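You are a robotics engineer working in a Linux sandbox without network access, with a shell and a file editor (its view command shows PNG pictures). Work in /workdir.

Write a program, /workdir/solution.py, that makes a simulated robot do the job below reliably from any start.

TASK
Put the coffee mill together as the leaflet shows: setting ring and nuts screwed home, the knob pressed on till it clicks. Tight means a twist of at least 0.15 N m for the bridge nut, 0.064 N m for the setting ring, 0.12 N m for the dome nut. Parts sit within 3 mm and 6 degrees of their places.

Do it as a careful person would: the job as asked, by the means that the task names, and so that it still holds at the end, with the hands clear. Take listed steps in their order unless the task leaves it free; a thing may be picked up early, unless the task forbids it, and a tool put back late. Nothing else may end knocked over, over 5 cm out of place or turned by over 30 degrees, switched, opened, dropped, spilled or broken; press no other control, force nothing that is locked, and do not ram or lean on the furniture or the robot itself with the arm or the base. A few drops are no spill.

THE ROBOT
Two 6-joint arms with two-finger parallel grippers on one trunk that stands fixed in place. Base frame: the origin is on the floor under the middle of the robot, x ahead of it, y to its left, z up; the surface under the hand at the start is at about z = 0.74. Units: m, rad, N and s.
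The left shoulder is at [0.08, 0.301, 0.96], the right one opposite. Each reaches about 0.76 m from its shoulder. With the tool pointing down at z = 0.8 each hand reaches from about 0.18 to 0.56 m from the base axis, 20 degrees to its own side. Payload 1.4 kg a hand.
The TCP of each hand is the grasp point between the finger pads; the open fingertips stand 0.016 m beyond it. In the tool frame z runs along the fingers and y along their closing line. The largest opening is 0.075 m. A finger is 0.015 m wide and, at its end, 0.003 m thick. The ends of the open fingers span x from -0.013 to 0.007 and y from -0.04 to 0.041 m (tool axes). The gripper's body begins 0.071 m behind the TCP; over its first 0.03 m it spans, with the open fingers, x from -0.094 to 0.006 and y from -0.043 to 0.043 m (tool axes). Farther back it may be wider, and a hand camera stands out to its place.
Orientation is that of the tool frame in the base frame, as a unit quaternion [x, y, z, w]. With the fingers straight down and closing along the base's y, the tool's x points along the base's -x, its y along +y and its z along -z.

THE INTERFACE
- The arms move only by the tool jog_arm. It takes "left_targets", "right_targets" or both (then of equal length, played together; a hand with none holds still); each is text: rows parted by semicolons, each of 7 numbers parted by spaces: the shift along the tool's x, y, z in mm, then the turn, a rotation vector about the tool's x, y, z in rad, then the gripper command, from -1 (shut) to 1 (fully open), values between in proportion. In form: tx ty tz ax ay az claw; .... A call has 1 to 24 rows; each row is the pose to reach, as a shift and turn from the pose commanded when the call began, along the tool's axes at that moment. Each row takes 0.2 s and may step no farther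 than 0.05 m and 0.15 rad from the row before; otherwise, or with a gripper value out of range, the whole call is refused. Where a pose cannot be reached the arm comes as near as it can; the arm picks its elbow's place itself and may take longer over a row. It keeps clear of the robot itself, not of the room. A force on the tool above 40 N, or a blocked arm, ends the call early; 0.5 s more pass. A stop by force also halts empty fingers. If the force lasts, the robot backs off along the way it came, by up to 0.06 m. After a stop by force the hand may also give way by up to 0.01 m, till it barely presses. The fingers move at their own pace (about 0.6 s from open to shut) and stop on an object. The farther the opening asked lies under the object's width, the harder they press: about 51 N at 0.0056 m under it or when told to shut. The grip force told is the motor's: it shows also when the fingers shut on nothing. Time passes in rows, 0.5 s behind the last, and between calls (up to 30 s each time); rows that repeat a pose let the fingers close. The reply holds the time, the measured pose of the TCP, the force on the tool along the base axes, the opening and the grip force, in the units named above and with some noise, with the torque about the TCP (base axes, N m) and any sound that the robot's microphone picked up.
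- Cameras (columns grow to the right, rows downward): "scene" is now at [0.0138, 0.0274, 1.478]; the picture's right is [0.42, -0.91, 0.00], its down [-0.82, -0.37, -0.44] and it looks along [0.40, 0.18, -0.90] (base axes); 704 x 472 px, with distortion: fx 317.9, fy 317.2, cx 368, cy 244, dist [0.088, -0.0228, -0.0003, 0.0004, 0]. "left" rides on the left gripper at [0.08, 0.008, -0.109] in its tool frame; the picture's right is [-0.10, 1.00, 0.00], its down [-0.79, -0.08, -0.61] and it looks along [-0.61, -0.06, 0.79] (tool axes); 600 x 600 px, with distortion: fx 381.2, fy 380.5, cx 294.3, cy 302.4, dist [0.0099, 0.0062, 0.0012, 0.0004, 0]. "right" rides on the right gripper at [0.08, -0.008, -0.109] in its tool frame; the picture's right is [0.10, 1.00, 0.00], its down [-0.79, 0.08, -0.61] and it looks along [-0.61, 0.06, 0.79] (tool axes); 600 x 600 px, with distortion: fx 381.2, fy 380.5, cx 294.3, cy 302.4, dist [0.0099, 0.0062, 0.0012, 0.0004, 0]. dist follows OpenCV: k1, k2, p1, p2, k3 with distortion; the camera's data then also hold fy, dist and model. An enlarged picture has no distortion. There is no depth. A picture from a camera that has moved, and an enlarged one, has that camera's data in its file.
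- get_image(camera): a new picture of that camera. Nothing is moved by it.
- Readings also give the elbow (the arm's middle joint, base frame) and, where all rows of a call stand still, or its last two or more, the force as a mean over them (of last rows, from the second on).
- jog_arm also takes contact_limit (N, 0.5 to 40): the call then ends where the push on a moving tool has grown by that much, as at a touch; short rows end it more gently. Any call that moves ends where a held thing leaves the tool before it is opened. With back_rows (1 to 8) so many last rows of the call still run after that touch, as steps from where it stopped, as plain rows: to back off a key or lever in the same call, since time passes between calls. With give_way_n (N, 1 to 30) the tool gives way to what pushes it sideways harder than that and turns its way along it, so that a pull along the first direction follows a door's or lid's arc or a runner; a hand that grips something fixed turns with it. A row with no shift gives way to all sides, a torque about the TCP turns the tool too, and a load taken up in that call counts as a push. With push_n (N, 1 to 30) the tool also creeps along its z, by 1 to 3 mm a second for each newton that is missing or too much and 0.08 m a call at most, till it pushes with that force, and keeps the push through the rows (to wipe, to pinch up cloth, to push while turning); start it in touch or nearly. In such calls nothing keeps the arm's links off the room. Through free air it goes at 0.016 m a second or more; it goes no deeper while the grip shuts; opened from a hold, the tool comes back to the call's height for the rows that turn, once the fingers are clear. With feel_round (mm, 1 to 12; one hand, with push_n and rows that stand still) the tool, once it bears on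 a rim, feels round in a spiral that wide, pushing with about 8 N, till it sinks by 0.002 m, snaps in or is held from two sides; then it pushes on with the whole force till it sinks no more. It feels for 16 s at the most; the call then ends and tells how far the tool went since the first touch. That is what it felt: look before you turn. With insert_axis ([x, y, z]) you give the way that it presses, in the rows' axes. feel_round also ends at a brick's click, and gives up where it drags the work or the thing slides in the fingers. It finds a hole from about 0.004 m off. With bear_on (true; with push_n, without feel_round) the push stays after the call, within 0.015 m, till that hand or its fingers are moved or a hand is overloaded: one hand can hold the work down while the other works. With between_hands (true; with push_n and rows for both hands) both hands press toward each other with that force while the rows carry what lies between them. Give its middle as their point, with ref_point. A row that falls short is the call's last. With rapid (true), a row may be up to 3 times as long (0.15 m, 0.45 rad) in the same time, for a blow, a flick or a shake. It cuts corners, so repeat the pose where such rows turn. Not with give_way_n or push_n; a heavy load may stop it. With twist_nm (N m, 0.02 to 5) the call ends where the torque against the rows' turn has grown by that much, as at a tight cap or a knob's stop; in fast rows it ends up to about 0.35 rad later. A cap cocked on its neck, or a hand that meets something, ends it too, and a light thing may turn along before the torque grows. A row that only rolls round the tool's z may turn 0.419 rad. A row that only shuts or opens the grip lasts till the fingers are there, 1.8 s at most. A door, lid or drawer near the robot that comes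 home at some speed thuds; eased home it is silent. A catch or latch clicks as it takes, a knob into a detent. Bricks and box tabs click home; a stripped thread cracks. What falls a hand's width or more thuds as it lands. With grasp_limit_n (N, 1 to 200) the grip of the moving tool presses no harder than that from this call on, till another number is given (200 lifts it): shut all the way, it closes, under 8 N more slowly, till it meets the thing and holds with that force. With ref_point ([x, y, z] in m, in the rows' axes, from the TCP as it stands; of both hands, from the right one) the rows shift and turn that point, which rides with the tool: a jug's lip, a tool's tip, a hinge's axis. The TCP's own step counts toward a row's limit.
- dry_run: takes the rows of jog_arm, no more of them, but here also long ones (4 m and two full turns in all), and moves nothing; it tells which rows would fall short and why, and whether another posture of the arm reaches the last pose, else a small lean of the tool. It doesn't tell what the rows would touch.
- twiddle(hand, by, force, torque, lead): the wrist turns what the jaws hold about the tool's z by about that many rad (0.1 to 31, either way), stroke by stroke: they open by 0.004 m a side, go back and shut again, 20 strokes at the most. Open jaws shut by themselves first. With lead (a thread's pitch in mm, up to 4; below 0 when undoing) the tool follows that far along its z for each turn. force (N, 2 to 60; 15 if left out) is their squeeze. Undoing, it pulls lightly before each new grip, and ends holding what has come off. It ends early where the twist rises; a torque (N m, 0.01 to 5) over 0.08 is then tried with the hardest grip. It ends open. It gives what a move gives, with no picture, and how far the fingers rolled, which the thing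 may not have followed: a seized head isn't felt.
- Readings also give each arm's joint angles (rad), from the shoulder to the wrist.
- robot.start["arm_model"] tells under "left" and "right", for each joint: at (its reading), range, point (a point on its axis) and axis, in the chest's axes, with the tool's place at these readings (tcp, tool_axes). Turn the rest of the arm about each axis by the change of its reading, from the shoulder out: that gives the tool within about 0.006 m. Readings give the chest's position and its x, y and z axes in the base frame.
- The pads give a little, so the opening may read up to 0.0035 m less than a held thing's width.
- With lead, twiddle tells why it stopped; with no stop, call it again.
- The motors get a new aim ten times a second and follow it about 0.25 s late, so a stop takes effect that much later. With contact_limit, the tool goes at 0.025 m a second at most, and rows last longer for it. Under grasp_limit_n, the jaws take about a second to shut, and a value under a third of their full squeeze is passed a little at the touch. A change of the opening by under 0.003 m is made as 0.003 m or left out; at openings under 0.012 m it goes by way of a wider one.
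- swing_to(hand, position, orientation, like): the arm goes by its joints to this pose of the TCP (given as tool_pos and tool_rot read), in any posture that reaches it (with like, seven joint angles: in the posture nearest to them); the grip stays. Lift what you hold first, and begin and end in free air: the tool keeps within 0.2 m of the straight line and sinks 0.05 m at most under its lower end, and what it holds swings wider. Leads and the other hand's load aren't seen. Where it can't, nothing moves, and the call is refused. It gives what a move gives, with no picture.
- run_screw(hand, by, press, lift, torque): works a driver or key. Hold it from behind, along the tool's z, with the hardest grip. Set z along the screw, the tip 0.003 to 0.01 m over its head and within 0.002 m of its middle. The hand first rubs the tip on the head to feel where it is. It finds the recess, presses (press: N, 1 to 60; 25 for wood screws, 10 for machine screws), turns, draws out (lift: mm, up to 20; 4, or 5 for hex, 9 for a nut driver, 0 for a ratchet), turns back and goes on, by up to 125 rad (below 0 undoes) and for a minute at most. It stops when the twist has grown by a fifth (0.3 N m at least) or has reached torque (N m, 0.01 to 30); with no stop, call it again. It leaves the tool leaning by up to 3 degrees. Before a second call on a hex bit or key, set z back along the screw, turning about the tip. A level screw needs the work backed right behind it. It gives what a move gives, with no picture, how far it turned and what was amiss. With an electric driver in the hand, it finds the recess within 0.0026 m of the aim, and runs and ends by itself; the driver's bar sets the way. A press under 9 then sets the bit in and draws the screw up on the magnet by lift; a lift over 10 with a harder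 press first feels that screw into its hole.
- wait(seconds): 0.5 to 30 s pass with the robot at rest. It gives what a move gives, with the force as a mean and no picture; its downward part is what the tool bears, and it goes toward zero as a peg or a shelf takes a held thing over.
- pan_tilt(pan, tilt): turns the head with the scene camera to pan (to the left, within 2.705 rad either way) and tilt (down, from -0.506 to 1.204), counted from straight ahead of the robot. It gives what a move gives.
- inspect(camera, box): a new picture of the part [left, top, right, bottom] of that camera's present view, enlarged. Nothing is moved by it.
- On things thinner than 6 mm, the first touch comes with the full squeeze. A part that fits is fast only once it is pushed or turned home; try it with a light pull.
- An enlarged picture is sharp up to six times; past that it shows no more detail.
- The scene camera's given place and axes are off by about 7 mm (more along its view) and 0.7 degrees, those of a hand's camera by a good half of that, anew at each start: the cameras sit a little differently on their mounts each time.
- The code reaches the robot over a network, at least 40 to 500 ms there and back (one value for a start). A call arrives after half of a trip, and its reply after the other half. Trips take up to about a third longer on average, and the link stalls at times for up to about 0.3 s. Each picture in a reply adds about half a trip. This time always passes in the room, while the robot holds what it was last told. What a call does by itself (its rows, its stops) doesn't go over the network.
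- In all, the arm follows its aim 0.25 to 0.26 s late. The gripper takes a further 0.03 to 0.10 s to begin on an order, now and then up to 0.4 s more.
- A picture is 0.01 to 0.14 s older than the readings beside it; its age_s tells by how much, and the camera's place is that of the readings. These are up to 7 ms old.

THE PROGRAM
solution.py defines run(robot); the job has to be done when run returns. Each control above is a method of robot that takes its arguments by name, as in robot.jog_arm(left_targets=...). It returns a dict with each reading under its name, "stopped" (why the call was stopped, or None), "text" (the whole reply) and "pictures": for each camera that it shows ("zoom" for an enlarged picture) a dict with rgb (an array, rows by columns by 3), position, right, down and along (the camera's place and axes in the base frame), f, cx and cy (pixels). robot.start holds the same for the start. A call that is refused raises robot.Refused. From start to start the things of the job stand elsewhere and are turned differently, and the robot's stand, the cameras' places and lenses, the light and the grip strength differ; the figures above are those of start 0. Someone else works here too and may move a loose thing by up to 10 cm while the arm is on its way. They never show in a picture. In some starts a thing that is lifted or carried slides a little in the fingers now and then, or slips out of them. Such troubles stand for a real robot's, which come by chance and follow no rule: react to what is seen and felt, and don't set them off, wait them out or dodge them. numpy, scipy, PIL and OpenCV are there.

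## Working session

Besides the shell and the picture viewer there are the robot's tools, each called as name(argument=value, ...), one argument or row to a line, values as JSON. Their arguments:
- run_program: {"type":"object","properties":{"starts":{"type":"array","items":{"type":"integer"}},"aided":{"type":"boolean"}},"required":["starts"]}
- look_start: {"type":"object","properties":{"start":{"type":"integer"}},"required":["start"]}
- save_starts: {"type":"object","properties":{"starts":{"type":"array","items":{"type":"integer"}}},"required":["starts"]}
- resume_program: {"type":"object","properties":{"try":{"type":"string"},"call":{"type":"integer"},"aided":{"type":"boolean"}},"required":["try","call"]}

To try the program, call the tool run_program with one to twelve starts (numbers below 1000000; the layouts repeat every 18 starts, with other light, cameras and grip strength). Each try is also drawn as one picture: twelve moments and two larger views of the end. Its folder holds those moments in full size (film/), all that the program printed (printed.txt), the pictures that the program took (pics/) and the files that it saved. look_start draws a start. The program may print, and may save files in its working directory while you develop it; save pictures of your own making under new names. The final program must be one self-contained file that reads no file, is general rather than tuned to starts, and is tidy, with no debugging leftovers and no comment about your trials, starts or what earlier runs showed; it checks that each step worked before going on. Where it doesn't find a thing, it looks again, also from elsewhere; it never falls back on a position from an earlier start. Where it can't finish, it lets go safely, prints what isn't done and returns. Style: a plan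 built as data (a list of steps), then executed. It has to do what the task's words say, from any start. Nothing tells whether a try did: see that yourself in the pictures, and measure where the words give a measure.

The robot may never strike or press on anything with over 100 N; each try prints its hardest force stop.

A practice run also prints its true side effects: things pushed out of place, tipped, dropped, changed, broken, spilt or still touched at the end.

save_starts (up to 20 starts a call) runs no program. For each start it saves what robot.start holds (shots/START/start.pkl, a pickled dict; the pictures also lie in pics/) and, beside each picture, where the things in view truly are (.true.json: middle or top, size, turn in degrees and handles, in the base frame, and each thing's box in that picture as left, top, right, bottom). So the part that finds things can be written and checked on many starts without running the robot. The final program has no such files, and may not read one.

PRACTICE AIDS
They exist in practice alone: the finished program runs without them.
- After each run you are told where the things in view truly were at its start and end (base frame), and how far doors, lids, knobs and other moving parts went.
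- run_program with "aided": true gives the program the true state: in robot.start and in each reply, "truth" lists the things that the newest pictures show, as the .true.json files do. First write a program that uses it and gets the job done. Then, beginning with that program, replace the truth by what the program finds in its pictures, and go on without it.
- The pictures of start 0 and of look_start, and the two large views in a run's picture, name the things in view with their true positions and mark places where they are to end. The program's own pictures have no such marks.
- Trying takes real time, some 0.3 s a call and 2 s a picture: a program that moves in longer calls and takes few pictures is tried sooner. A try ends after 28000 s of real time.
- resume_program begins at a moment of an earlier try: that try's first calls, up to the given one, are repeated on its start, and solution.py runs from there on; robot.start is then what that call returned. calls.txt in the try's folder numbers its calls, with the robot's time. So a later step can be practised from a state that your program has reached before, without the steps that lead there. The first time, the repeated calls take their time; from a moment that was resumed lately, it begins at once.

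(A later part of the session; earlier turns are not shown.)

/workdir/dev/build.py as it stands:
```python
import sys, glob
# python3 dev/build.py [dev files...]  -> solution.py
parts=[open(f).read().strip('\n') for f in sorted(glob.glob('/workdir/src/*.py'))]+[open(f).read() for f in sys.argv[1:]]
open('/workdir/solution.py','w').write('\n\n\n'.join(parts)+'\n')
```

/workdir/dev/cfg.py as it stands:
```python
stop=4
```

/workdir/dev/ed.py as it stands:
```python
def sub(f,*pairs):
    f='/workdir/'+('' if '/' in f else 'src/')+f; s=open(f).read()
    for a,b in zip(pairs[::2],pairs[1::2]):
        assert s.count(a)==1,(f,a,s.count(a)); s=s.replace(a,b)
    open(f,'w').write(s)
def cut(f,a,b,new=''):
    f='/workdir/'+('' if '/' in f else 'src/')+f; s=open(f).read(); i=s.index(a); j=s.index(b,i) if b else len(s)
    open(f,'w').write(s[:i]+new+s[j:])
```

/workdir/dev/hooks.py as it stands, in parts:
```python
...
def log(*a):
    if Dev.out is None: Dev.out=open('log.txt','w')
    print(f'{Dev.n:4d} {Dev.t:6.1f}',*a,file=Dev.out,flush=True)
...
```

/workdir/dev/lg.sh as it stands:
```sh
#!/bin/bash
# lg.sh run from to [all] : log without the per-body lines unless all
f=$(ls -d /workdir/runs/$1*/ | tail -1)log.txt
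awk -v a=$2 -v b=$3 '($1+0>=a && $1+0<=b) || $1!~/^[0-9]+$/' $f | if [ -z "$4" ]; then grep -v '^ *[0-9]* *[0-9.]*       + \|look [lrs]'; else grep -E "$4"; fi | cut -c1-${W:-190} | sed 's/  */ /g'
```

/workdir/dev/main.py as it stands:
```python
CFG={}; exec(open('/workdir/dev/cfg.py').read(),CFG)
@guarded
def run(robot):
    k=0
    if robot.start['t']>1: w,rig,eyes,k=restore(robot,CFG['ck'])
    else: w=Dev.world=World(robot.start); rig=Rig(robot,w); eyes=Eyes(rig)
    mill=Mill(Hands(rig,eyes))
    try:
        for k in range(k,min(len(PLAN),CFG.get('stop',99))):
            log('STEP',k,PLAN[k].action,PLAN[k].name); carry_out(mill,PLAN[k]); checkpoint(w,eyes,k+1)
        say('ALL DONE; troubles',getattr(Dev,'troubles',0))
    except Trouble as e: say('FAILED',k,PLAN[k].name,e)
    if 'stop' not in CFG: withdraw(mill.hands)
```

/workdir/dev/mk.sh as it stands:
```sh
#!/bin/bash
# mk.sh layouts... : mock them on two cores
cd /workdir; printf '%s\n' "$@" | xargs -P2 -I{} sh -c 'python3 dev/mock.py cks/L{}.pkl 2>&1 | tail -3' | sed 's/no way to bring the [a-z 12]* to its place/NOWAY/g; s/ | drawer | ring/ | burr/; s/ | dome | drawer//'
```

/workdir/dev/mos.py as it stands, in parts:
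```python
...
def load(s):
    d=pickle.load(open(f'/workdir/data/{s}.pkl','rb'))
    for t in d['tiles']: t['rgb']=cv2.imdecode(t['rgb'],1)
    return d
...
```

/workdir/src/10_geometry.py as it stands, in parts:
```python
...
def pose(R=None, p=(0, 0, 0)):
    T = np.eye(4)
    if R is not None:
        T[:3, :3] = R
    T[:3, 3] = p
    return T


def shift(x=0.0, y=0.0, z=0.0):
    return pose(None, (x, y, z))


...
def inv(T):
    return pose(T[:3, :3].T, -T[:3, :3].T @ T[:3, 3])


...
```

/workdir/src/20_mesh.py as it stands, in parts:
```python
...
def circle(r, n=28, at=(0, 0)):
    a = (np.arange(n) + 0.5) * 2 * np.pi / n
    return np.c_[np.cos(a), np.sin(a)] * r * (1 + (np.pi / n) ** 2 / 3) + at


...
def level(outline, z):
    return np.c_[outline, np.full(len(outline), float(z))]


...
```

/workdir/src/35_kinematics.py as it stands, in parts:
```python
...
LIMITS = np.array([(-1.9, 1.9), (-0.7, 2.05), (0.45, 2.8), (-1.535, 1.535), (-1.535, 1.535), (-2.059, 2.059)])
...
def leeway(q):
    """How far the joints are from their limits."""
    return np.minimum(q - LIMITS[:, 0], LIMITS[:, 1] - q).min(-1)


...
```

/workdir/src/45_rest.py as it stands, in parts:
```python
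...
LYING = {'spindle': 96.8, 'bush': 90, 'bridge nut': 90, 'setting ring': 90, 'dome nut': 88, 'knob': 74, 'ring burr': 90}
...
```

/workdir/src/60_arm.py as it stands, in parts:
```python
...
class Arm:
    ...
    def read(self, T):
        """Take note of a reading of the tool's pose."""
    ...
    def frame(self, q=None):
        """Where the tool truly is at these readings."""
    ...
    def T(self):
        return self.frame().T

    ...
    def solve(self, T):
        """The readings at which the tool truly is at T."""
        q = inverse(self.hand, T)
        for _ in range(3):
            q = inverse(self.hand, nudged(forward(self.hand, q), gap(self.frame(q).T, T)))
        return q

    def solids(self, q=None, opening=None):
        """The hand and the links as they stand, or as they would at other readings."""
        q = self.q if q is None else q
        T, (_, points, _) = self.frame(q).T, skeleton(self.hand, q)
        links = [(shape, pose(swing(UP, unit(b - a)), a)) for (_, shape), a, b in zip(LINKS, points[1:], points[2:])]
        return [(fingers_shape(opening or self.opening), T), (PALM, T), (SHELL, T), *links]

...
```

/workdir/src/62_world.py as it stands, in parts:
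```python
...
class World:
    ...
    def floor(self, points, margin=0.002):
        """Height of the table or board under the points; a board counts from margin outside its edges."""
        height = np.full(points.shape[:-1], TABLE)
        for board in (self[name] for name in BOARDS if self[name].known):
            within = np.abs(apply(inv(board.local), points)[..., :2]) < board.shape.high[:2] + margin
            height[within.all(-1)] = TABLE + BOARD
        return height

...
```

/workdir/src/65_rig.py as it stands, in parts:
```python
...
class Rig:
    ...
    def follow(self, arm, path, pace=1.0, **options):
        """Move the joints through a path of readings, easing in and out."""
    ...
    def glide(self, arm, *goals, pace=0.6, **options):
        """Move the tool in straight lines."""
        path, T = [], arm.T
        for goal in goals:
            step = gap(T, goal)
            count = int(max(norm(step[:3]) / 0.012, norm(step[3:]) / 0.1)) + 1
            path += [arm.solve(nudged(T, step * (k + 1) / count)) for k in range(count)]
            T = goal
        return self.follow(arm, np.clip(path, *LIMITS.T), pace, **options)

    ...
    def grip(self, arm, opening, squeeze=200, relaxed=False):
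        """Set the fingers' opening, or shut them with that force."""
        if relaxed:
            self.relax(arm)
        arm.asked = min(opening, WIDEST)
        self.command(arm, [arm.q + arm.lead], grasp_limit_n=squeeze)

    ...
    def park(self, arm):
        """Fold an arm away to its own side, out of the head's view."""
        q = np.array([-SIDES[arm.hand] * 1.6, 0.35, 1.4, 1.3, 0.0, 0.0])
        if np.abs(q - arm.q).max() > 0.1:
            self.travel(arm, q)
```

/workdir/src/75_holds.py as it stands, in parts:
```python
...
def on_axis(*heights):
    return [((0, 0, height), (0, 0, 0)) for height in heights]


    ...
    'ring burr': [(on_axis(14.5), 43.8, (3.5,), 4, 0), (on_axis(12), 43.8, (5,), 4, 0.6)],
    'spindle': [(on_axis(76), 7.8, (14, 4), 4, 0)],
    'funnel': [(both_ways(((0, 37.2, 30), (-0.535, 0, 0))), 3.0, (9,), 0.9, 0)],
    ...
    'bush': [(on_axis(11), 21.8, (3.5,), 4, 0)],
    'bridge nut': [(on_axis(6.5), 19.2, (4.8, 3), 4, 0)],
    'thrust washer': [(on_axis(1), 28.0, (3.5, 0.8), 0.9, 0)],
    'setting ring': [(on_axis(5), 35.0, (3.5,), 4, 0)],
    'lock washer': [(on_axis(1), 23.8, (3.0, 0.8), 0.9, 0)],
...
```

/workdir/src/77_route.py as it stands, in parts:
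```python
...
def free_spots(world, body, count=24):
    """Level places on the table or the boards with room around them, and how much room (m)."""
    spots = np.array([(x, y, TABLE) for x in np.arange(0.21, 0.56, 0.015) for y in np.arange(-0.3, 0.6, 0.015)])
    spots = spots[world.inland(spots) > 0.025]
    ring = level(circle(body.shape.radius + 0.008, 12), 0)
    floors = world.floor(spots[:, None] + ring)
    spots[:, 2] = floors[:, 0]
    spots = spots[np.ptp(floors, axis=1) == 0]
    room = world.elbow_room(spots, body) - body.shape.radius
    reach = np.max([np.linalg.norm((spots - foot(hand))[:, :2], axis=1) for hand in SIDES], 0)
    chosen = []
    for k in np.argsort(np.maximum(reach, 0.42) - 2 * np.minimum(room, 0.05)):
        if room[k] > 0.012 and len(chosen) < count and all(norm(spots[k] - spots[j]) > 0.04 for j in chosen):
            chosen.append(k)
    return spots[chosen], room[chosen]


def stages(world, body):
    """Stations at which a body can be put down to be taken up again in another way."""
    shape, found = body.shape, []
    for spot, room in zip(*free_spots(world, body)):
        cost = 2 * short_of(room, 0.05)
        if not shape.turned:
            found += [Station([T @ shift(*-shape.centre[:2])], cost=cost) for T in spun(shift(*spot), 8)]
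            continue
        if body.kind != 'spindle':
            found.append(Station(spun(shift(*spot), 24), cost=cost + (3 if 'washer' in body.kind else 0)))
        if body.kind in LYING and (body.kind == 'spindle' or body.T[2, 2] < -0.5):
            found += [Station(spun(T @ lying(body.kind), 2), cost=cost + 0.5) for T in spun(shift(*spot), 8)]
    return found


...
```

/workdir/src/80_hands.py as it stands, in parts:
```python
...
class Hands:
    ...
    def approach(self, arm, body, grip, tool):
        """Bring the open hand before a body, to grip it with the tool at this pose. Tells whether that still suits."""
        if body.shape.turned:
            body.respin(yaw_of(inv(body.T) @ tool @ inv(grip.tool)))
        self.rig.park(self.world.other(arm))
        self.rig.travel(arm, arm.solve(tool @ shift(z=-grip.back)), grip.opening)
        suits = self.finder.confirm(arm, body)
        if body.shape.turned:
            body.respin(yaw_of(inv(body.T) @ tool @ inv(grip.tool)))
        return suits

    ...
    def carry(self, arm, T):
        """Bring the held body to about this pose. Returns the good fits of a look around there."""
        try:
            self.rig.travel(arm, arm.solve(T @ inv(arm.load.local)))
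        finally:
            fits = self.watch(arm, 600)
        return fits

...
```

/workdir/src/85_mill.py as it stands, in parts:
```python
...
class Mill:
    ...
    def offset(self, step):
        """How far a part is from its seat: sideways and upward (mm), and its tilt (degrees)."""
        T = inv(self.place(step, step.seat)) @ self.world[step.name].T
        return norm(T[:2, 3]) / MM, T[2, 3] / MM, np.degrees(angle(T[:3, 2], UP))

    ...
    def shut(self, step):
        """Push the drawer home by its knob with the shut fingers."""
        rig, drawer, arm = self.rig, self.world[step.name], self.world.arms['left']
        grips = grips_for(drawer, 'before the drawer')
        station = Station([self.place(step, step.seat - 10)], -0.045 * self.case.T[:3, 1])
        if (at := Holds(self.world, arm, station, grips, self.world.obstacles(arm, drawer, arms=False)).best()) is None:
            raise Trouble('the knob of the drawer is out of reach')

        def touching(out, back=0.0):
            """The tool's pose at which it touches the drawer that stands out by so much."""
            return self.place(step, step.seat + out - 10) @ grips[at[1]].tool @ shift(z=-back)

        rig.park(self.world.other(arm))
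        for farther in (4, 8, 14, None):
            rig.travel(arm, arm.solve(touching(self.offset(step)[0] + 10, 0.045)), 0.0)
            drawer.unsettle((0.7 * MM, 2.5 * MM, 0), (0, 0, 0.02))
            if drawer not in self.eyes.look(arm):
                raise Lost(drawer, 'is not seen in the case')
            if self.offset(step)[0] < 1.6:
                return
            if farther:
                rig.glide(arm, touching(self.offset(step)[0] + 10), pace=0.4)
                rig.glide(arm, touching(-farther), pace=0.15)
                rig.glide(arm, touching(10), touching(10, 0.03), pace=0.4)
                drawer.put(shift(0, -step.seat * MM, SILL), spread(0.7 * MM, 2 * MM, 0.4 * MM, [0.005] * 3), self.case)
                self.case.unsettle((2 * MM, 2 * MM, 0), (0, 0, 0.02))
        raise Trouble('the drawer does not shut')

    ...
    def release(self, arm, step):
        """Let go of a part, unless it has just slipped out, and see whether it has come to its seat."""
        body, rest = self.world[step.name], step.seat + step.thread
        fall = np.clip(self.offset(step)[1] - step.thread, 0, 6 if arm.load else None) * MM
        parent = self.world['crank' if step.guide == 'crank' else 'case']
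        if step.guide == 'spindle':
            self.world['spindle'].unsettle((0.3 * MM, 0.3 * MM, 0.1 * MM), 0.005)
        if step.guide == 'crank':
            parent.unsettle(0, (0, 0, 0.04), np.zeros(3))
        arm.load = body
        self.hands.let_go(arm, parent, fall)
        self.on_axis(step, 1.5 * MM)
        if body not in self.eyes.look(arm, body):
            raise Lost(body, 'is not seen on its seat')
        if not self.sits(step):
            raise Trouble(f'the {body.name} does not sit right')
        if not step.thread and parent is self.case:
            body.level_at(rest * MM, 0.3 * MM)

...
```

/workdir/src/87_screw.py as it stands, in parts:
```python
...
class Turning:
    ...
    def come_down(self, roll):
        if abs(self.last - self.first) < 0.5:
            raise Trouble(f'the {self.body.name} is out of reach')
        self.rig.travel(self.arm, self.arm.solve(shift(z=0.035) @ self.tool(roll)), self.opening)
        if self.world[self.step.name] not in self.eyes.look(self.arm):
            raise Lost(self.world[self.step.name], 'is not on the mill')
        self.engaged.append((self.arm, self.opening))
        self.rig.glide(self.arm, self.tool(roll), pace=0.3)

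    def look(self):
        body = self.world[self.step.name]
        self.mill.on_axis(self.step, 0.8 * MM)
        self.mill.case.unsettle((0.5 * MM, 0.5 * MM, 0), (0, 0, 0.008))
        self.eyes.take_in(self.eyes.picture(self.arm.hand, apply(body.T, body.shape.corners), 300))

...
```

```bash
cd /workdir && python3 - <<'EOF'
exec(open('/workdir/dev/ed.py').read())
cut('77_route.py',"    ring = level(circle","    room = world.elbow_room",'''    ring = level(circle(body.shape.radius + 0.008, 12), 0)
    spots[:, 2] = world.floor(spots[:, None] + ring).max(1)
    spots = spots[world.floor(spots[:, None] + ring * (1 if body.shape.turned else 0.35)).min(1) == spots[:, 2]]
''')
sub('77_route.py',"if body.kind in LYING and (body.kind == 'spindle' or body.T[2, 2] < -0.5):","if body.kind in LYING and (body.kind == 'spindle' or body.T[2, 2] < 0.5):")
sub('75_holds.py',"'spindle': [(on_axis(76), 7.8, (14, 4), 4, 0)],","'spindle': [(on_axis(76), 7.8, (14,), 4, 0), (on_axis(54), 7.8, (5, 3.5), 4, 0.3)],",
"35.0, (3.5,), 4, 0)]","35.0, (3.5, 2), 4, 0)]","19.2, (4.8, 3), 4, 0)]","19.2, (4.8, 3), 4, 0)]")
sub('60_arm.py','''    def solids(self, q=None''','''    def nearest(self, T):
        """Readings within the joints' ranges at which the tool is at T's place, leaning if it must."""
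        q = self.solve(T)
        if leeway(q) < 0.01:
            q = self.solve(pose(self.frame(np.clip(q, *(LIMITS + (0.02, -0.02)).T)).T[:3, :3], T[:3, 3]))
        return np.clip(q, *LIMITS.T)

    def solids(self, q=None''')
sub('65_rig.py',"path += [arm.solve(nudged","path += [arm.nearest(nudged","self.follow(arm, np.clip(path, *LIMITS.T), pace, **options)","self.follow(arm, path, pace, **options)")
sub('87_screw.py',"self.arm.solve(shift(z=0.035)","self.arm.nearest(shift(z=0.035)")
sub('80_hands.py',"arm.solve(tool @ shift(z=-grip.back))","arm.nearest(tool @ shift(z=-grip.back))","arm.solve(T @ inv(arm.load.local))","arm.nearest(T @ inv(arm.load.local))")
sub('85_mill.py',"arm.solve(touching(","arm.nearest(touching(","""        self.eyes.look(arm, body)
        if self.offset(step)[1] > 3:""","""        self.eyes.look(arm, body)
        for each in self.world.arms.values() if step.held else ():
            self.rig.park(each)
        if self.offset(step)[1] > 3:""")
EOF
dev/mk.sh 13 8 9 16
```

```text
L13 | case L10 >10e1.6 @0.44,0.10,-120 c7.3 | drawer L42 >40e2.0 L10 >10e1.9 | burr L39 >40e2.2 | spindl **unknown** | funnel L32 >32e2.3 | bridge L0 >0e1.3 | bush R41 >40e1.5 | nut1 L10 >10e1.4 stroke4.0 | nut2 L18 >30e1.5 stroke4.0 | thrust R41 >40e1.5 | settin R40 >40e1.5 stroke3.2 | lock R40 >40e1.5 | crank R10 >10e1.5 L20 >20e1.4 | dome R36 >32e1.4 L38 >50e1.7 stroke1.4 | knob R37 >40e1.6 132s
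L8 | case R20 >20e1.1 @0.33,0.07,105 c2.9 | drawer L15 >10e1.7 | burr L11 >10e1.5 | spindl L46 >50e1.6 | funnel L30 >32e1.8 | bridge L10 >10e1.7 | bush R19 >20e1.4 | nut1 L10 >10e1.6 stroke4.1 | nut2 L0 >0e1.4 stroke4.1 | thrust R20 >20e1.4 | settin R21 >20e1.4 stroke1.5 | lock R18 >20e1.4 | crank L40 >40e2.4 | dome R35 >50e1.4 stroke4.1 | knob R37 >40e1.6 159s
L9 | case L10 >10e2.0 @0.35,0.12,90 c1.9 | drawer L15 >20e1.7 | burr L20 >20e1.8 | spindl L10 >10e1.4 | funnel L12 >32e1.9 | bridge L10 >10e1.8 | bush R40 >40e1.8 | nut1 L0 >0e1.9 stroke4.1 | nut2 L0 >0e1.6 stroke4.1 | thrust R30 >30e1.5 | settin R30 >30e1.5 stroke1.6 | lock R29 >30e1.5 | crank R30 >30e1.1 | dome L30 >30e1.6 stroke4.0 | knob R37 >40e1.7 113s
L16 | case L10 >10e1.7 @0.34,0.08,120 c0.4 | drawer L10 >10e1.8 | burr L28 >30e1.5 | spindl L0 >0e1.6 | funnel L32 >32e2.5 | bridge L0 >0e1.5 | bush R29 >30e1.5 | nut1 L0 >0e1.7 stroke4.2 | nut2 L0 >0e1.5 stroke4.0 | thrust R29 >30e1.6 | settin R20 >20e1.3 stroke1.5 | lock L20 >20e1.8 | crank R30 >30e1.4 | dome R25 >30e1.5 stroke4.1 | knob R18 >16e2.5 L34 >40e1.5 92s
```

```bash
cd /workdir && echo "" > dev/cfg.py && python3 dev/build.py dev/hooks.py dev/main.py && df -h /workdir | tail -1 && du -sh runs
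```

```text
/dev/vda        252G  2.5G   79G   4% /
778M	runs
```

run_program(
  starts=[126,127,128,129,130,131,132,133],
  aided=true,
)

```text
start 126: the program ran to its end; ended at 1947 s after 1116 calls; force stops 0; side effects: none; picture: runs/031_start126/film.png
truly, at the start (base frame, m): mill case middle [0.363, 0.273, 0.804], turned 85.0 degrees; grounds drawer middle [0.423, 0.608, 0.772], turned 177.0 degrees; ring burr middle [0.523, 0.432, 0.756], turned 78.0 degrees; burr spindle middle [0.409, 0.471, 0.802], turned 88.0 degrees; mill funnel middle [0.29, 0.626, 0.768], turned -31.0 degrees; bearing bridge middle [0.3, 0.466, 0.763], turned -96.0 degrees; spindle bush middle [0.545, 0.053, 0.748], turned 115.0 degrees; thrust washer middle [0.445, -0.07, 0.76], turned -95.0 degrees; lock washer middle [0.363, 0.015, 0.76], turned -95.0 degrees; mill crank middle [0.354, -0.102, 0.772], turned -95.0 degrees; bridge nut middle [0.231, 0.529, 0.755], turned 63.0 degrees; bridge nut middle [0.237, 0.395, 0.755], turned 159.0 degrees; setting ring middle [0.499, -0.041, 0.754], turned -84.0 degrees; dome nut middle [0.193, -0.048, 0.748], turned -31.0 degrees; crank knob middle [0.311, -0.018, 0.762], turned 139.0 degrees; burr parts board middle [0.372, 0.522, 0.749], turned -96.0 degrees
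truly, at the end (base frame, m): mill case middle [0.347, 0.172, 0.804], turned 105.0 degrees; ring burr middle [0.347, 0.172, 0.811], turned -142.0 degrees; burr spindle middle [0.347, 0.171, 0.845], turned 135.0 degrees; mill funnel middle [0.346, 0.172, 0.83], turned -88.0 degrees; bearing bridge middle [0.348, 0.171, 0.852], turned 105.0 degrees; lock washer middle [0.347, 0.171, 0.877], turned 174.0 degrees; mill crank middle [0.376, 0.143, 0.891], turned -45.0 degrees; bridge nut middle [0.36, 0.122, 0.862], turned 112.0 degrees; bridge nut middle [0.334, 0.221, 0.862], turned 149.0 degrees; setting ring middle [0.347, 0.171, 0.872], turned -6.0 degrees; dome nut middle [0.193, -0.048, 0.748], turned -31.0 degrees; crank knob middle [0.311, -0.018, 0.762], turned 139.0 degrees; burr parts board middle [0.372, 0.522, 0.749], turned -96.0 degrees
1113 FAILED 15 dome nut no way to bring the dome nut to its place
1116 cpu 179 t 1946.7

start 127: the program ran to its end; ended at 2786 s after 1880 calls; force stops 0; side effects: none; picture: runs/031_start127/film.png
truly, at the start (base frame, m): mill case middle [0.369, 0.24, 0.804], turned -130.0 degrees; grounds drawer middle [0.409, 0.624, 0.772], turned -45.0 degrees; ring burr middle [0.526, 0.393, 0.755], turned 30.0 degrees; burr spindle middle [0.39, 0.445, 0.802], turned -79.0 degrees; mill funnel middle [0.219, 0.617, 0.768], turned -80.0 degrees; bearing bridge middle [0.293, 0.436, 0.763], turned -89.0 degrees; spindle bush middle [0.532, 0.053, 0.748], turned 38.0 degrees; thrust washer middle [0.44, -0.021, 0.76], turned -89.0 degrees; lock washer middle [0.351, 0.056, 0.76], turned -89.0 degrees; mill crank middle [0.352, -0.062, 0.772], turned -89.0 degrees; bridge nut middle [0.441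, 0.377, 0.755], turned 120.0 degrees; bridge nut middle [0.188, 0.456, 0.745], turned -69.0 degrees; setting ring middle [0.538, -0.095, 0.744], turned 95.0 degrees; dome nut middle [0.385, 0.067, 0.758], turned -173.0 degrees; crank knob middle [0.281, -0.069, 0.763], turned -107.0 degrees; burr parts board middle [0.358, 0.5, 0.749], turned -89.0 degrees
truly, at the end (base frame, m): mill case middle [0.328, 0.192, 0.804], turned 91.0 degrees; grounds drawer middle [0.352, 0.193, 0.772], turned 91.0 degrees; ring burr middle [0.328, 0.192, 0.811], turned 61.0 degrees; burr spindle middle [0.328, 0.192, 0.845], turned -4.0 degrees; mill funnel middle [0.328, 0.192, 0.83], turned 158.0 degrees; bearing bridge middle [0.328, 0.191, 0.852], turned 91.0 degrees; mill crank middle [0.327, 0.152, 0.892], turned -92.0 degrees; bridge nut middle [0.327, 0.243, 0.862], turned 64.0 degrees; bridge nut middle [0.329, 0.141, 0.862], turned -20.0 degrees; setting ring middle [0.328, 0.192, 0.872], turned 42.0 degrees; dome nut middle [0.328, 0.191, 0.897], turned 69.0 degrees; crank knob middle [0.354, 0.12, 0.759], turned -30.0 degrees; burr parts board middle [0.358, 0.5, 0.749], turned -89.0 degrees
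1880 FAILED 16 knob no way to bring the knob to its place
1880 cpu 235 t 2782.6

start 128: the program ran to its end; ended at 1886 s after 1374 calls; force stops 0; side effects: none; picture: runs/031_start128/film.png
truly, at the start (base frame, m): mill case middle [0.319, 0.157, 0.804], turned 70.0 degrees; grounds drawer middle [0.496, 0.599, 0.771], turned 2.0 degrees; ring burr middle [0.577, 0.438, 0.755], turned 179.0 degrees; burr spindle middle [0.482, 0.501, 0.802], turned -20.0 degrees; mill funnel middle [0.523, 0.291, 0.763], turned 126.0 degrees; bearing bridge middle [0.349, 0.381, 0.763], turned -86.0 degrees; spindle bush middle [0.525, -0.003, 0.757], turned -163.0 degrees; thrust washer middle [0.505, -0.086, 0.76], turned -89.0 degrees; lock washer middle [0.416, -0.01, 0.76], turned -89.0 degrees; mill crank middle [0.418, -0.127, 0.772], turned -89.0 degrees; bridge nut middle [0.284, 0.29, 0.75], turned 114.0 degrees; bridge nut middle [0.257, 0.375, 0.75], turned -173.0 degrees; setting ring middle [0.467, -0.144, 0.754], turned 96.0 degrees; dome nut middle [0.422, 0.047, 0.748], turned -130.0 degrees; crank knob middle [0.344, -0.167, 0.763], turned 32.0 degrees; burr parts board middle [0.411, 0.448, 0.749], turned -86.0 degrees
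truly, at the end (base frame, m): mill case middle [0.332, 0.16, 0.804], turned 91.0 degrees; ring burr middle [0.332, 0.16, 0.811], turned -123.0 degrees; burr spindle middle [0.333, 0.16, 0.845], turned 31.0 degrees; mill funnel middle [0.332, 0.161, 0.83], turned 81.0 degrees; bearing bridge middle [0.333, 0.16, 0.852], turned -90.0 degrees; lock washer middle [0.332, 0.159, 0.877], turned -69.0 degrees; mill crank middle [0.418, -0.128, 0.772], turned -89.0 degrees; bridge nut middle [0.333, 0.109, 0.862], turned -124.0 degrees; bridge nut middle [0.332, 0.211, 0.862], turned -84.0 degrees; setting ring middle [0.333, 0.16, 0.872], turned 112.0 degrees; dome nut middle [0.422, 0.047, 0.748], turned -130.0 degrees; crank knob middle [0.348, -0.173, 0.762], turned -30.0 degrees
1371 FAILED 14 crank the crank is not between the fingers
1374 cpu 188 t 1886.2

start 129: the program ran to its end; ended at 562 s after 548 calls; force stops 0; side effects: none; picture: runs/031_start129/film.png
truly, at the start (base frame, m): mill case middle [0.362, 0.096, 0.804], turned -84.0 degrees; grounds drawer middle [0.43, 0.395, 0.772], turned -94.0 degrees; ring burr middle [0.446, 0.297, 0.759], turned -78.0 degrees; burr spindle middle [0.377, 0.269, 0.802], turned -108.0 degrees; mill funnel middle [0.278, 0.413, 0.768], turned -94.0 degrees; bearing bridge middle [0.286, 0.274, 0.763], turned -94.0 degrees; spindle bush middle [0.494, -0.133, 0.757], turned 25.0 degrees; thrust washer middle [0.447, -0.186, 0.76], turned -90.0 degrees; lock washer middle [0.359, -0.108, 0.76], turned -90.0 degrees; mill crank middle [0.359, -0.226, 0.772], turned -90.0 degrees; bridge nut middle [0.207, 0.473, 0.749], turned 85.0 degrees; bridge nut middle [0.212, 0.175, 0.745],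 turned -21.0 degrees; setting ring middle [0.553, -0.252, 0.744], turned 69.0 degrees; dome nut middle [0.222, -0.197, 0.758], turned 149.0 degrees; crank knob middle [0.267, -0.24, 0.767], turned -90.0 degrees; crank parts board middle [0.355, -0.2, 0.752], turned -90.0 degrees
truly, at the end (base frame, m): mill case middle [0.341, 0.076, 0.804], turned -60.0 degrees; grounds drawer middle [0.442, 0.431, 0.772], turned 134.0 degrees; ring burr middle [0.446, 0.297, 0.759], turned -78.0 degrees; burr spindle middle [0.377, 0.269, 0.802], turned -108.0 degrees; mill funnel middle [0.278, 0.413, 0.768], turned -94.0 degrees; bearing bridge middle [0.286, 0.274, 0.763], turned -94.0 degrees; spindle bush middle [0.494, -0.133, 0.757], turned 25.0 degrees; thrust washer middle [0.447, -0.186, 0.76], turned -90.0 degrees; lock washer middle [0.359, -0.108, 0.76], turned -90.0 degrees; mill crank middle [0.359, -0.226, 0.772], turned -90.0 degrees; bridge nut middle [0.207, 0.473, 0.749], turned 85.0 degrees; bridge nut middle [0.212, 0.175, 0.745], turned -21.0 degrees; setting ring middle [0.553, -0.252, 0.744], turned 69.0 degrees; dome nut middle [0.222, -0.197, 0.758], turned 149.0 degrees; crank knob middle [0.267, -0.24, 0.767], turned -90.0 degrees
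536 FAILED 2 drawer the drawer does not go on
548 cpu 62 t 562.0

start 130: the program ran to its end; ended at 835 s after 699 calls; force stops 0; side effects: mill bush is still touched; picture: runs/031_start130/film.png
truly, at the start (base frame, m): mill case middle [0.274, 0.141, 0.804], turned -73.0 degrees; grounds drawer middle [0.47, 0.542, 0.77], turned 107.0 degrees; ring burr middle [0.485, 0.324, 0.759], turned -121.0 degrees; burr spindle middle [0.447, 0.261, 0.802], turned 154.0 degrees; mill funnel middle [0.241, 0.499, 0.768], turned -35.0 degrees; bearing bridge middle [0.297, 0.33, 0.763], turned -93.0 degrees; spindle bush middle [0.526, -0.059, 0.75], turned 88.0 degrees; thrust washer middle [0.447, -0.136, 0.76], turned -90.0 degrees; lock washer middle [0.359, -0.058, 0.76], turned -90.0 degrees; mill crank middle [0.359, -0.175, 0.772], turned -90.0 degrees; bridge nut middle [0.376, 0.366, 0.755], turned -48.0 degrees; bridge nut middle [0.197, 0.289, 0.745], turned 82.0 degrees; setting ring middle [0.308, -0.193, 0.754], turned -119.0 degrees; dome nut middle [0.241, -0.217, 0.758], turned 26.0 degrees; crank knob middle [0.574, -0.139, 0.752], turned 167.0 degrees; crank parts board middle [0.355, -0.15, 0.752], turned -90.0 degrees
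truly, at the end (base frame, m): mill case middle [0.336, 0.156, 0.804], turned 92.0 degrees; grounds drawer middle [0.359, 0.157, 0.772], turned 92.0 degrees; ring burr middle [0.335, 0.157, 0.811], turned -165.0 degrees; burr spindle middle [0.335, 0.156, 0.845], turned 150.0 degrees; mill funnel middle [0.336, 0.157, 0.83], turned 143.0 degrees; bearing bridge middle [0.335, 0.156, 0.852], turned -88.0 degrees; spindle bush middle [0.04, 0.656, 0.962], turned -50.0 degrees; thrust washer middle [0.447, -0.136, 0.76], turned -90.0 degrees; lock washer middle [0.359, -0.058, 0.76], turned -90.0 degrees; mill crank middle [0.359, -0.175, 0.772], turned -90.0 degrees; bridge nut middle [0.376, 0.366, 0.755], turned -48.0 degrees; bridge nut middle [0.197, 0.289, 0.745], turned 82.0 degrees; setting ring middle [0.308, -0.193, 0.754], turned -119.0 degrees; dome nut middle [0.241, -0.217, 0.758], turned 26.0 degrees; crank knob middle [0.574, -0.139, 0.752], turned 167.0 degrees
696 FAILED 8 bush the bush does not go on
699 cpu 98 t 834.8

start 131: the program ran to its end; ended at 535 s after 345 calls; force stops 0; side effects: none; picture: runs/031_start131/film.png
truly, at the start (base frame, m): mill case middle [0.411, 0.076, 0.804], turned 166.0 degrees; grounds drawer middle [0.498, 0.481, 0.772], turned 1.0 degrees; ring burr middle [0.54, 0.295, 0.759], turned 37.0 degrees; burr spindle middle [0.483, 0.193, 0.792], turned 44.0 degrees; mill funnel middle [0.347, 0.512, 0.763], turned -173.0 degrees; bearing bridge middle [0.339, 0.288, 0.763], turned -90.0 degrees; spindle bush middle [0.586, -0.122, 0.748], turned 103.0 degrees; thrust washer middle [0.497, -0.186, 0.76], turned -90.0 degrees; lock washer middle [0.409, -0.108, 0.76], turned -90.0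 degrees; mill crank middle [0.409, -0.226, 0.772], turned -90.0 degrees; bridge nut middle [0.24, 0.326, 0.745], turned 169.0 degrees; bridge nut middle [0.279, 0.34, 0.755], turned 88.0 degrees; setting ring middle [0.497, -0.27, 0.754], turned -90.0 degrees; dome nut middle [0.243, -0.276, 0.748], turned -119.0 degrees; crank knob middle [0.603, -0.19, 0.753], turned -45.0 degrees; burr parts board middle [0.405, 0.35, 0.749], turned -90.0 degrees
truly, at the end (base frame, m): mill case middle [0.348, 0.104, 0.804], turned 88.0 degrees; grounds drawer middle [0.371, 0.103, 0.772], turned 88.0 degrees; ring burr middle [0.348, 0.104, 0.811], turned -7.0 degrees; burr spindle middle [0.348, 0.105, 0.845], turned 121.0 degrees; mill funnel middle [0.348, 0.104, 0.83], turned 34.0 degrees; bearing bridge middle [0.348, 0.104, 0.852], turned -91.0 degrees; spindle bush middle [0.586, -0.122, 0.748], turned 103.0 degrees; thrust washer middle [0.497, -0.186, 0.76], turned -90.0 degrees; lock washer middle [0.409, -0.108, 0.76], turned -90.0 degrees; mill crank middle [0.409, -0.226, 0.772], turned -90.0 degrees; bridge nut middle [0.24, 0.326, 0.745], turned 169.0 degrees; bridge nut middle [0.279, 0.34, 0.755], turned 88.0 degrees; setting ring middle [0.497, -0.27, 0.754], turned -90.0 degrees; dome nut middle [0.243, -0.276, 0.748], turned -119.0 degrees; crank knob middle [0.603, -0.19, 0.753], turned -45.0 degrees
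341 FAILED 8 bush no way to bring the bush to its place
345 cpu 57 t 535.1

start 132: the program ran to its end; ended at 1965 s after 1340 calls; force stops 0; side effects: none; picture: runs/031_start132/film.png
truly, at the start (base frame, m): mill case middle [0.435, 0.115, 0.804], turned -113.0 degrees; grounds drawer middle [0.483, 0.479, 0.772], turned -77.0 degrees; ring burr middle [0.551, 0.309, 0.759], turned 17.0 degrees; burr spindle middle [0.35, 0.611, 0.748], turned 4.0 degrees; mill funnel middle [0.262, 0.538, 0.764], turned -168.0 degrees; bearing bridge middle [0.339, 0.338, 0.763], turned -90.0 degrees; spindle bush middle [0.491, -0.073, 0.757], turned -24.0 degrees; thrust washer middle [0.497, -0.136, 0.76], turned -90.0 degrees; lock washer middle [0.409, -0.058, 0.76], turned -90.0 degrees; mill crank middle [0.409, -0.175, 0.772], turned -90.0 degrees; bridge nut middle [0.233, 0.307, 0.745], turned -103.0 degrees; bridge nut middle [0.369, 0.448, 0.755], turned -69.0 degrees; setting ring middle [0.464, -0.205, 0.754], turned -170.0 degrees; dome nut middle [0.278, -0.248, 0.758], turned -156.0 degrees; crank knob middle [0.597, -0.157, 0.752], turned -61.0 degrees; burr parts board middle [0.405, 0.4, 0.749], turned -90.0 degrees
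truly, at the end (base frame, m): mill case middle [0.355, 0.135, 0.804], turned 121.0 degrees; ring burr middle [0.355, 0.136, 0.811], turned 82.0 degrees; burr spindle middle [0.355, 0.136, 0.845], turned -179.0 degrees; mill funnel middle [0.356, 0.136, 0.83], turned 34.0 degrees; bearing bridge middle [0.356, 0.136, 0.852], turned 121.0 degrees; lock washer middle [0.355, 0.135, 0.877], turned -16.0 degrees; mill crank middle [0.409, -0.175, 0.772], turned -90.0 degrees; bridge nut middle [0.382, 0.092, 0.862], turned 97.0 degrees; bridge nut middle [0.329, 0.179, 0.862], turned 146.0 degrees; setting ring middle [0.355, 0.136, 0.872], turned -35.0 degrees; dome nut middle [0.278, -0.248, 0.758], turned -156.0 degrees; crank knob middle [0.597, -0.157, 0.752], turned -61.0 degrees
1336 FAILED 14 crank the crank is not between the fingers
1340 cpu 178 t 1964.6

start 133: the program ran to its end; ended at 1062 s after 810 calls; force stops 0; side effects: mill nut1 is still touched; picture: runs/031_start133/film.png
truly, at the start (base frame, m): mill case middle [0.39, 0.01, 0.804], turned -103.0 degrees; grounds drawer middle [0.443, 0.42, 0.772], turned 54.0 degrees; ring burr middle [0.536, 0.238, 0.759], turned 145.0 degrees; burr spindle middle [0.396, 0.241, 0.802], turned -97.0 degrees; mill funnel middle [0.271, 0.39, 0.768], turned -22.0 degrees; bearing bridge middle [0.348, 0.202, 0.763], turned -79.0 degrees; spindle bush middle [0.553, -0.333, 0.757], turned 122.0 degrees; thrust washer middle [0.497, -0.236, 0.76], turned -90.0 degrees; lock washer middle [0.409, -0.158, 0.76], turned -90.0 degrees; mill crank middle [0.409, -0.276, 0.772], turned -90.0 degrees; bridge nut middle [0.279, 0.147, 0.755], turned 92.0 degrees; bridge nut middle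 [0.536, 0.151, 0.75], turned -85.0 degrees; setting ring middle [0.461, -0.317, 0.754], turned -117.0 degrees; dome nut middle [0.265, -0.2, 0.758], turned -76.0 degrees; crank knob middle [0.318, -0.202, 0.762], turned 47.0 degrees; crank parts board middle [0.405, -0.25, 0.752], turned -90.0 degrees
truly, at the end (base frame, m): mill case middle [0.33, 0.044, 0.804], turned 104.0 degrees; ring burr middle [0.33, 0.044, 0.811], turned -42.0 degrees; burr spindle middle [0.329, 0.044, 0.845], turned -173.0 degrees; mill funnel middle [0.33, 0.044, 0.83], turned -24.0 degrees; bearing bridge middle [0.329, 0.044, 0.852], turned -76.0 degrees; spindle bush middle [0.329, 0.044, 0.857], turned -38.0 degrees; thrust washer middle [0.497, -0.236, 0.76], turned -90.0 degrees; lock washer middle [0.409, -0.158, 0.76], turned -90.0 degrees; mill crank middle [0.409, -0.276, 0.772], turned -90.0 degrees; bridge nut middle [0.279, 0.147, 0.755], turned 92.0 degrees; bridge nut middle [0.053, 0.643, 0.963], turned 60.0 degrees; setting ring middle [0.461, -0.317, 0.754], turned -117.0 degrees; dome nut middle [0.265, -0.2, 0.758], turned -76.0 degrees; crank knob middle [0.318, -0.202, 0.762], turned 47.0 degrees
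807 FAILED 9 bridge nut 1 the bridge nut 1 does not go on
810 cpu 123 t 1061.9
```

```bash
cd /workdir && for d in runs/031*; do s=${d##*start}; cp $d/ck/$(ls $d/ck | sort -n | head -1) cks/L$((s%18)).pkl; done; cat > dev/ov.py <<'EOF'
# ov.py RUNPREFIX : one line per run: steps with their call numbers, seconds, and oddities
import sys,glob,re,collections
for d in sorted(glob.glob(f'/workdir/runs/{sys.argv[1]}*')):
    out=[];cur=None
    for l in open(d+'/log.txt'):
        p=l.split()
        if len(p)<3 or not p[0].isdigit(): continue
        n,t=int(p[0]),float(p[1])
        if p[2]=='STEP': cur=dict(name=p[3]+''.join(x[:3] for x in p[5:]),n=n,t=t,odd=collections.Counter()); out.append(cur)
        if cur is None: continue
        cur['end']=t
        if p[2]=='TROUBLE': cur['odd'][' '.join(p[-3:])]+=1
        elif p[2] in('BLOCKED','PUT','MISSING'): cur['odd'][p[2][:3]]+=1
        elif 'stopped' in l: cur['odd']['STOP']+=1
        elif 'heard' in l: cur['odd'][l.split("heard': ")[1].strip()[1:14]]+=1
        elif 'out of reach,' in l: cur['odd']['short']+=1
        elif p[2]=='CONFIRM' and 'False' in l: cur['odd']['re']+=1
    print(d.split('/')[-1],' '.join(f"{c['name']}@{c['n']}:{c['end']-c['t']:.0f}s"+('('+','.join(f'{k}'+(f'x{v}' if v>1 else '') for k,v in c['odd'].items())+')' if c['odd'] else '') for c in out if set(c['odd'])-{'PUT','re'}-({'MIS'} if c['n']==0 else set()) or len(sys.argv)>2))
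EOF
python3 dev/ov.py 031; python3 dev/ov.py 031_start127 all
```

```text
031_start126 10brinut2@547:359s(re,STOP) 12setrin@808:369s(there; nothing moved) 15domnut@1113:34s(to its placex5)
031_start127 9brinut1@347:785s(not get tightx2,STOP) 15domnut@1315:545s(shortx12,STOP) 16kno@1734:168s(re,thud'}x2,on its seatx2,MISx2,to its placex3)
031_start128 9brinut1@385:451s(not get tight,STOP) 12setrin@846:324s(there; nothing moved) 14cra@1113:256s(between the fingersx5,MISx4)
031_start129 1cas@42:100s(STOP,of the fingers,MIS,PUT) 2dra@126:409s(BLOx5,not go onx5,PUT)
031_start130 4rinbur@150:87s(it is heldx2,PUT) 8bus@337:395s(re,PUT,STOPx7,between the fingers,MIS,BLOx4,not go onx4,it is held)
031_start131 8bus@341:25s(to its placex5)
031_start132 14cra@1092:319s(between the fingersx5,MISx4)
031_start133 9brinut1@510:363s(BLOx5,not go onx5,it is held)
031_start127 0cas@0:49s(MIS) 1cas@40:38s(PUT) 2dra@70:76s 3dra@132:14s 4rinbur@141:48s 5spi@179:49s 6fun@211:59s 7bri@260:56s 8bus@304:59s 9brinut1@347:785s(not get tightx2,STOP) 10brinut2@742:238s 11thrwas@870:49s 12setrin@910:436s(PUT) 13locwas@1215:56s 14cra@1262:58s 15domnut@1315:545s(shortx12,STOP) 16kno@1734:168s(re,thud'}x2,on its seatx2,MISx2,to its placex3)
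```

```bash
cd /workdir && ls -l --time-style=+%H:%M runs/031*/log.txt | awk '{print $6,$7}'; W=170 dev/lg.sh 031_start127 385 745 'ROLL|OVER|TWIST|TROUBLE|stopped|DONE' | sed 's/F \[[^]]*\]//' | awk 'NR<14 || (NR>30 && NR<46) || /TROUBLE|stopped|DONE/' | cut -c1-150 | head -50
```

```text
11:33 runs/031_start126/log.txt
12:25 runs/031_start127/log.txt
11:26 runs/031_start128/log.txt
10:41 runs/031_start129/log.txt
10:51 runs/031_start130/log.txt
10:40 runs/031_start131/log.txt
11:26 runs/031_start132/log.txt
10:52 runs/031_start133/log.txt
 385 507.6 OVER [0.09 5.82 0.1 ] [[(868, 85.0), (745, -69.0)], [(845, 3.0)], [(804, 91.0)]]
 386 512.7 ROLL True 4.2 Mz 0.07  lead [ -1. -13. 3. 3. 2. 7.] open 0.0179 15.2
 386 512.7 TWIST 0.0 Mz 0.07  lead [ -1. -13. 3. 3. 2. 7.] open 0.0179 15.2
 391 521.5 OVER [0.14 5.15 0.1 ] [[(867, -154.0), (745, -69.0)], [(845, 3.0)], [(804, 91.0)]]
 392 526.5 ROLL True 4.2 Mz 0.08  lead [ 0. -15. 15. -14. 2. 15.] open 0.0179 15.4
 392 526.5 TWIST 0.01 Mz 0.08  lead [ 0. -15. 15. -14. 2. 15.] open 0.0179 15.4
 398 536.1 OVER [0.08 4.52 0.09] [[(866, -19.0), (745, -69.0)], [(845, 3.0)], [(804, 91.0)]]
 399 541.6 ROLL True 4.2 Mz 0.06  lead [ 6. -15. 7. -4. 7. 20.] open 0.0179 14.2
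 399 541.6 TWIST -0.01 Mz 0.06  lead [ 6. -15. 7. -4. 7. 20.] open 0.0179 14.2
 405 551.3 OVER [0.15 3.93 0. ] [[(866, 116.0), (745, -69.0)], [(845, 3.0)], [(804, 91.0)]]
 406 556.3 ROLL True 4.2 Mz 0.06  lead [ 2. -13. 8. -8. -0. 9.] open 0.0179 14.8
 406 556.3 TWIST -0.01 Mz 0.06  lead [ 2. -13. 8. -8. -0. 9.] open 0.0179 14.8
 413 566.8 OVER [0.08 3.26 0.09] [[(865, -109.0), (745, -69.0)], [(845, 3.0)], [(804, 91.0)]]
 454 655.8 OVER [ 0.2 -0.29 0.2 ] [[(862, 64.0), (745, -69.0)], [(845, 4.0)], [(804, 91.0)]]
 455 660.8 ROLL True 4.2 Mz 0.0  lead [ 2. -10. 8. -9. 1. 10.] open 0.0187 13.4
 455 660.8 TWIST -0.07 Mz 0.0  lead [ 2. -10. 8. -9. 1. 10.] open 0.0187 13.4
 460 669.4 OVER [ 0.24 -0.39 0.26] [[(862, 64.0), (745, -69.0)], [(845, 4.0)], [(804, 91.0)]]
 461 674.4 ROLL True 4.2 Mz 0.06  lead [ 8. -17. 12. -12. 1. 17.] open 0.0187 14.2
 461 674.4 TWIST -0.01 Mz 0.06  lead [ 8. -17. 12. -12. 1. 17.] open 0.0187 14.2
 467 684.2 OVER [ 0.14 -0.39 0.17] [[(862, 64.0), (745, -69.0)], [(845, 4.0)], [(804, 91.0)]]
 468 689.2 ROLL True 4.2 Mz 0.06  lead [ 4. -9. 4. -6. -1. 14.] open 0.0187 13.5
 468 689.2 TWIST -0.01 Mz 0.06  lead [ 4. -9. 4. -6. -1. 14.] open 0.0187 13.5
 473 698.2 OVER [ 0.4 -0.33 0.43] [[(862, 64.0), (745, -69.0)], [(845, 4.0)], [(804, 91.0)]]
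 474 703.2 ROLL True 4.2 Mz 0.05  lead [ 7. -8. 3. -4. 5. 19.] open 0.0187 12.9
 474 703.2 TWIST -0.02 Mz 0.05  lead [ 7. -8. 3. -4. 5. 19.] open 0.0187 12.9
 485 717.0 OVER [ 0.33 -0.32 0.32] [[(862, 64.0), (745, -69.0)], [(845, 4.0)], [(804, 91.0)]]
 486 721.9 ROLL True 4.2 Mz 0.04  lead [ 4. -15. 10. -10. -4. 16.] open 0.0187 11.3
 486 721.9 TWIST -0.03 Mz 0.04  lead [ 4. -15. 10. -10. -4. 16.] open 0.0187 11.3
 537 835.5 TROUBLE the bridge nut 1 does not get tight
 702 1180.8 TROUBLE the bridge nut 1 does not get tight
 714 1203.2 jog_arm {'stopped': 'stopped in row 16 (left hand): the held thing left the tool; the commanded pose is now the measured one', 'stopped in
 742 1232.4 DONE screw bridge nut 1 [ 0.52 -0.03 0.11] [([0.327, 0.243, 0.862], 63.0, 0), ([0.188, 0.456, 0.745], -69.0, 0)]
```

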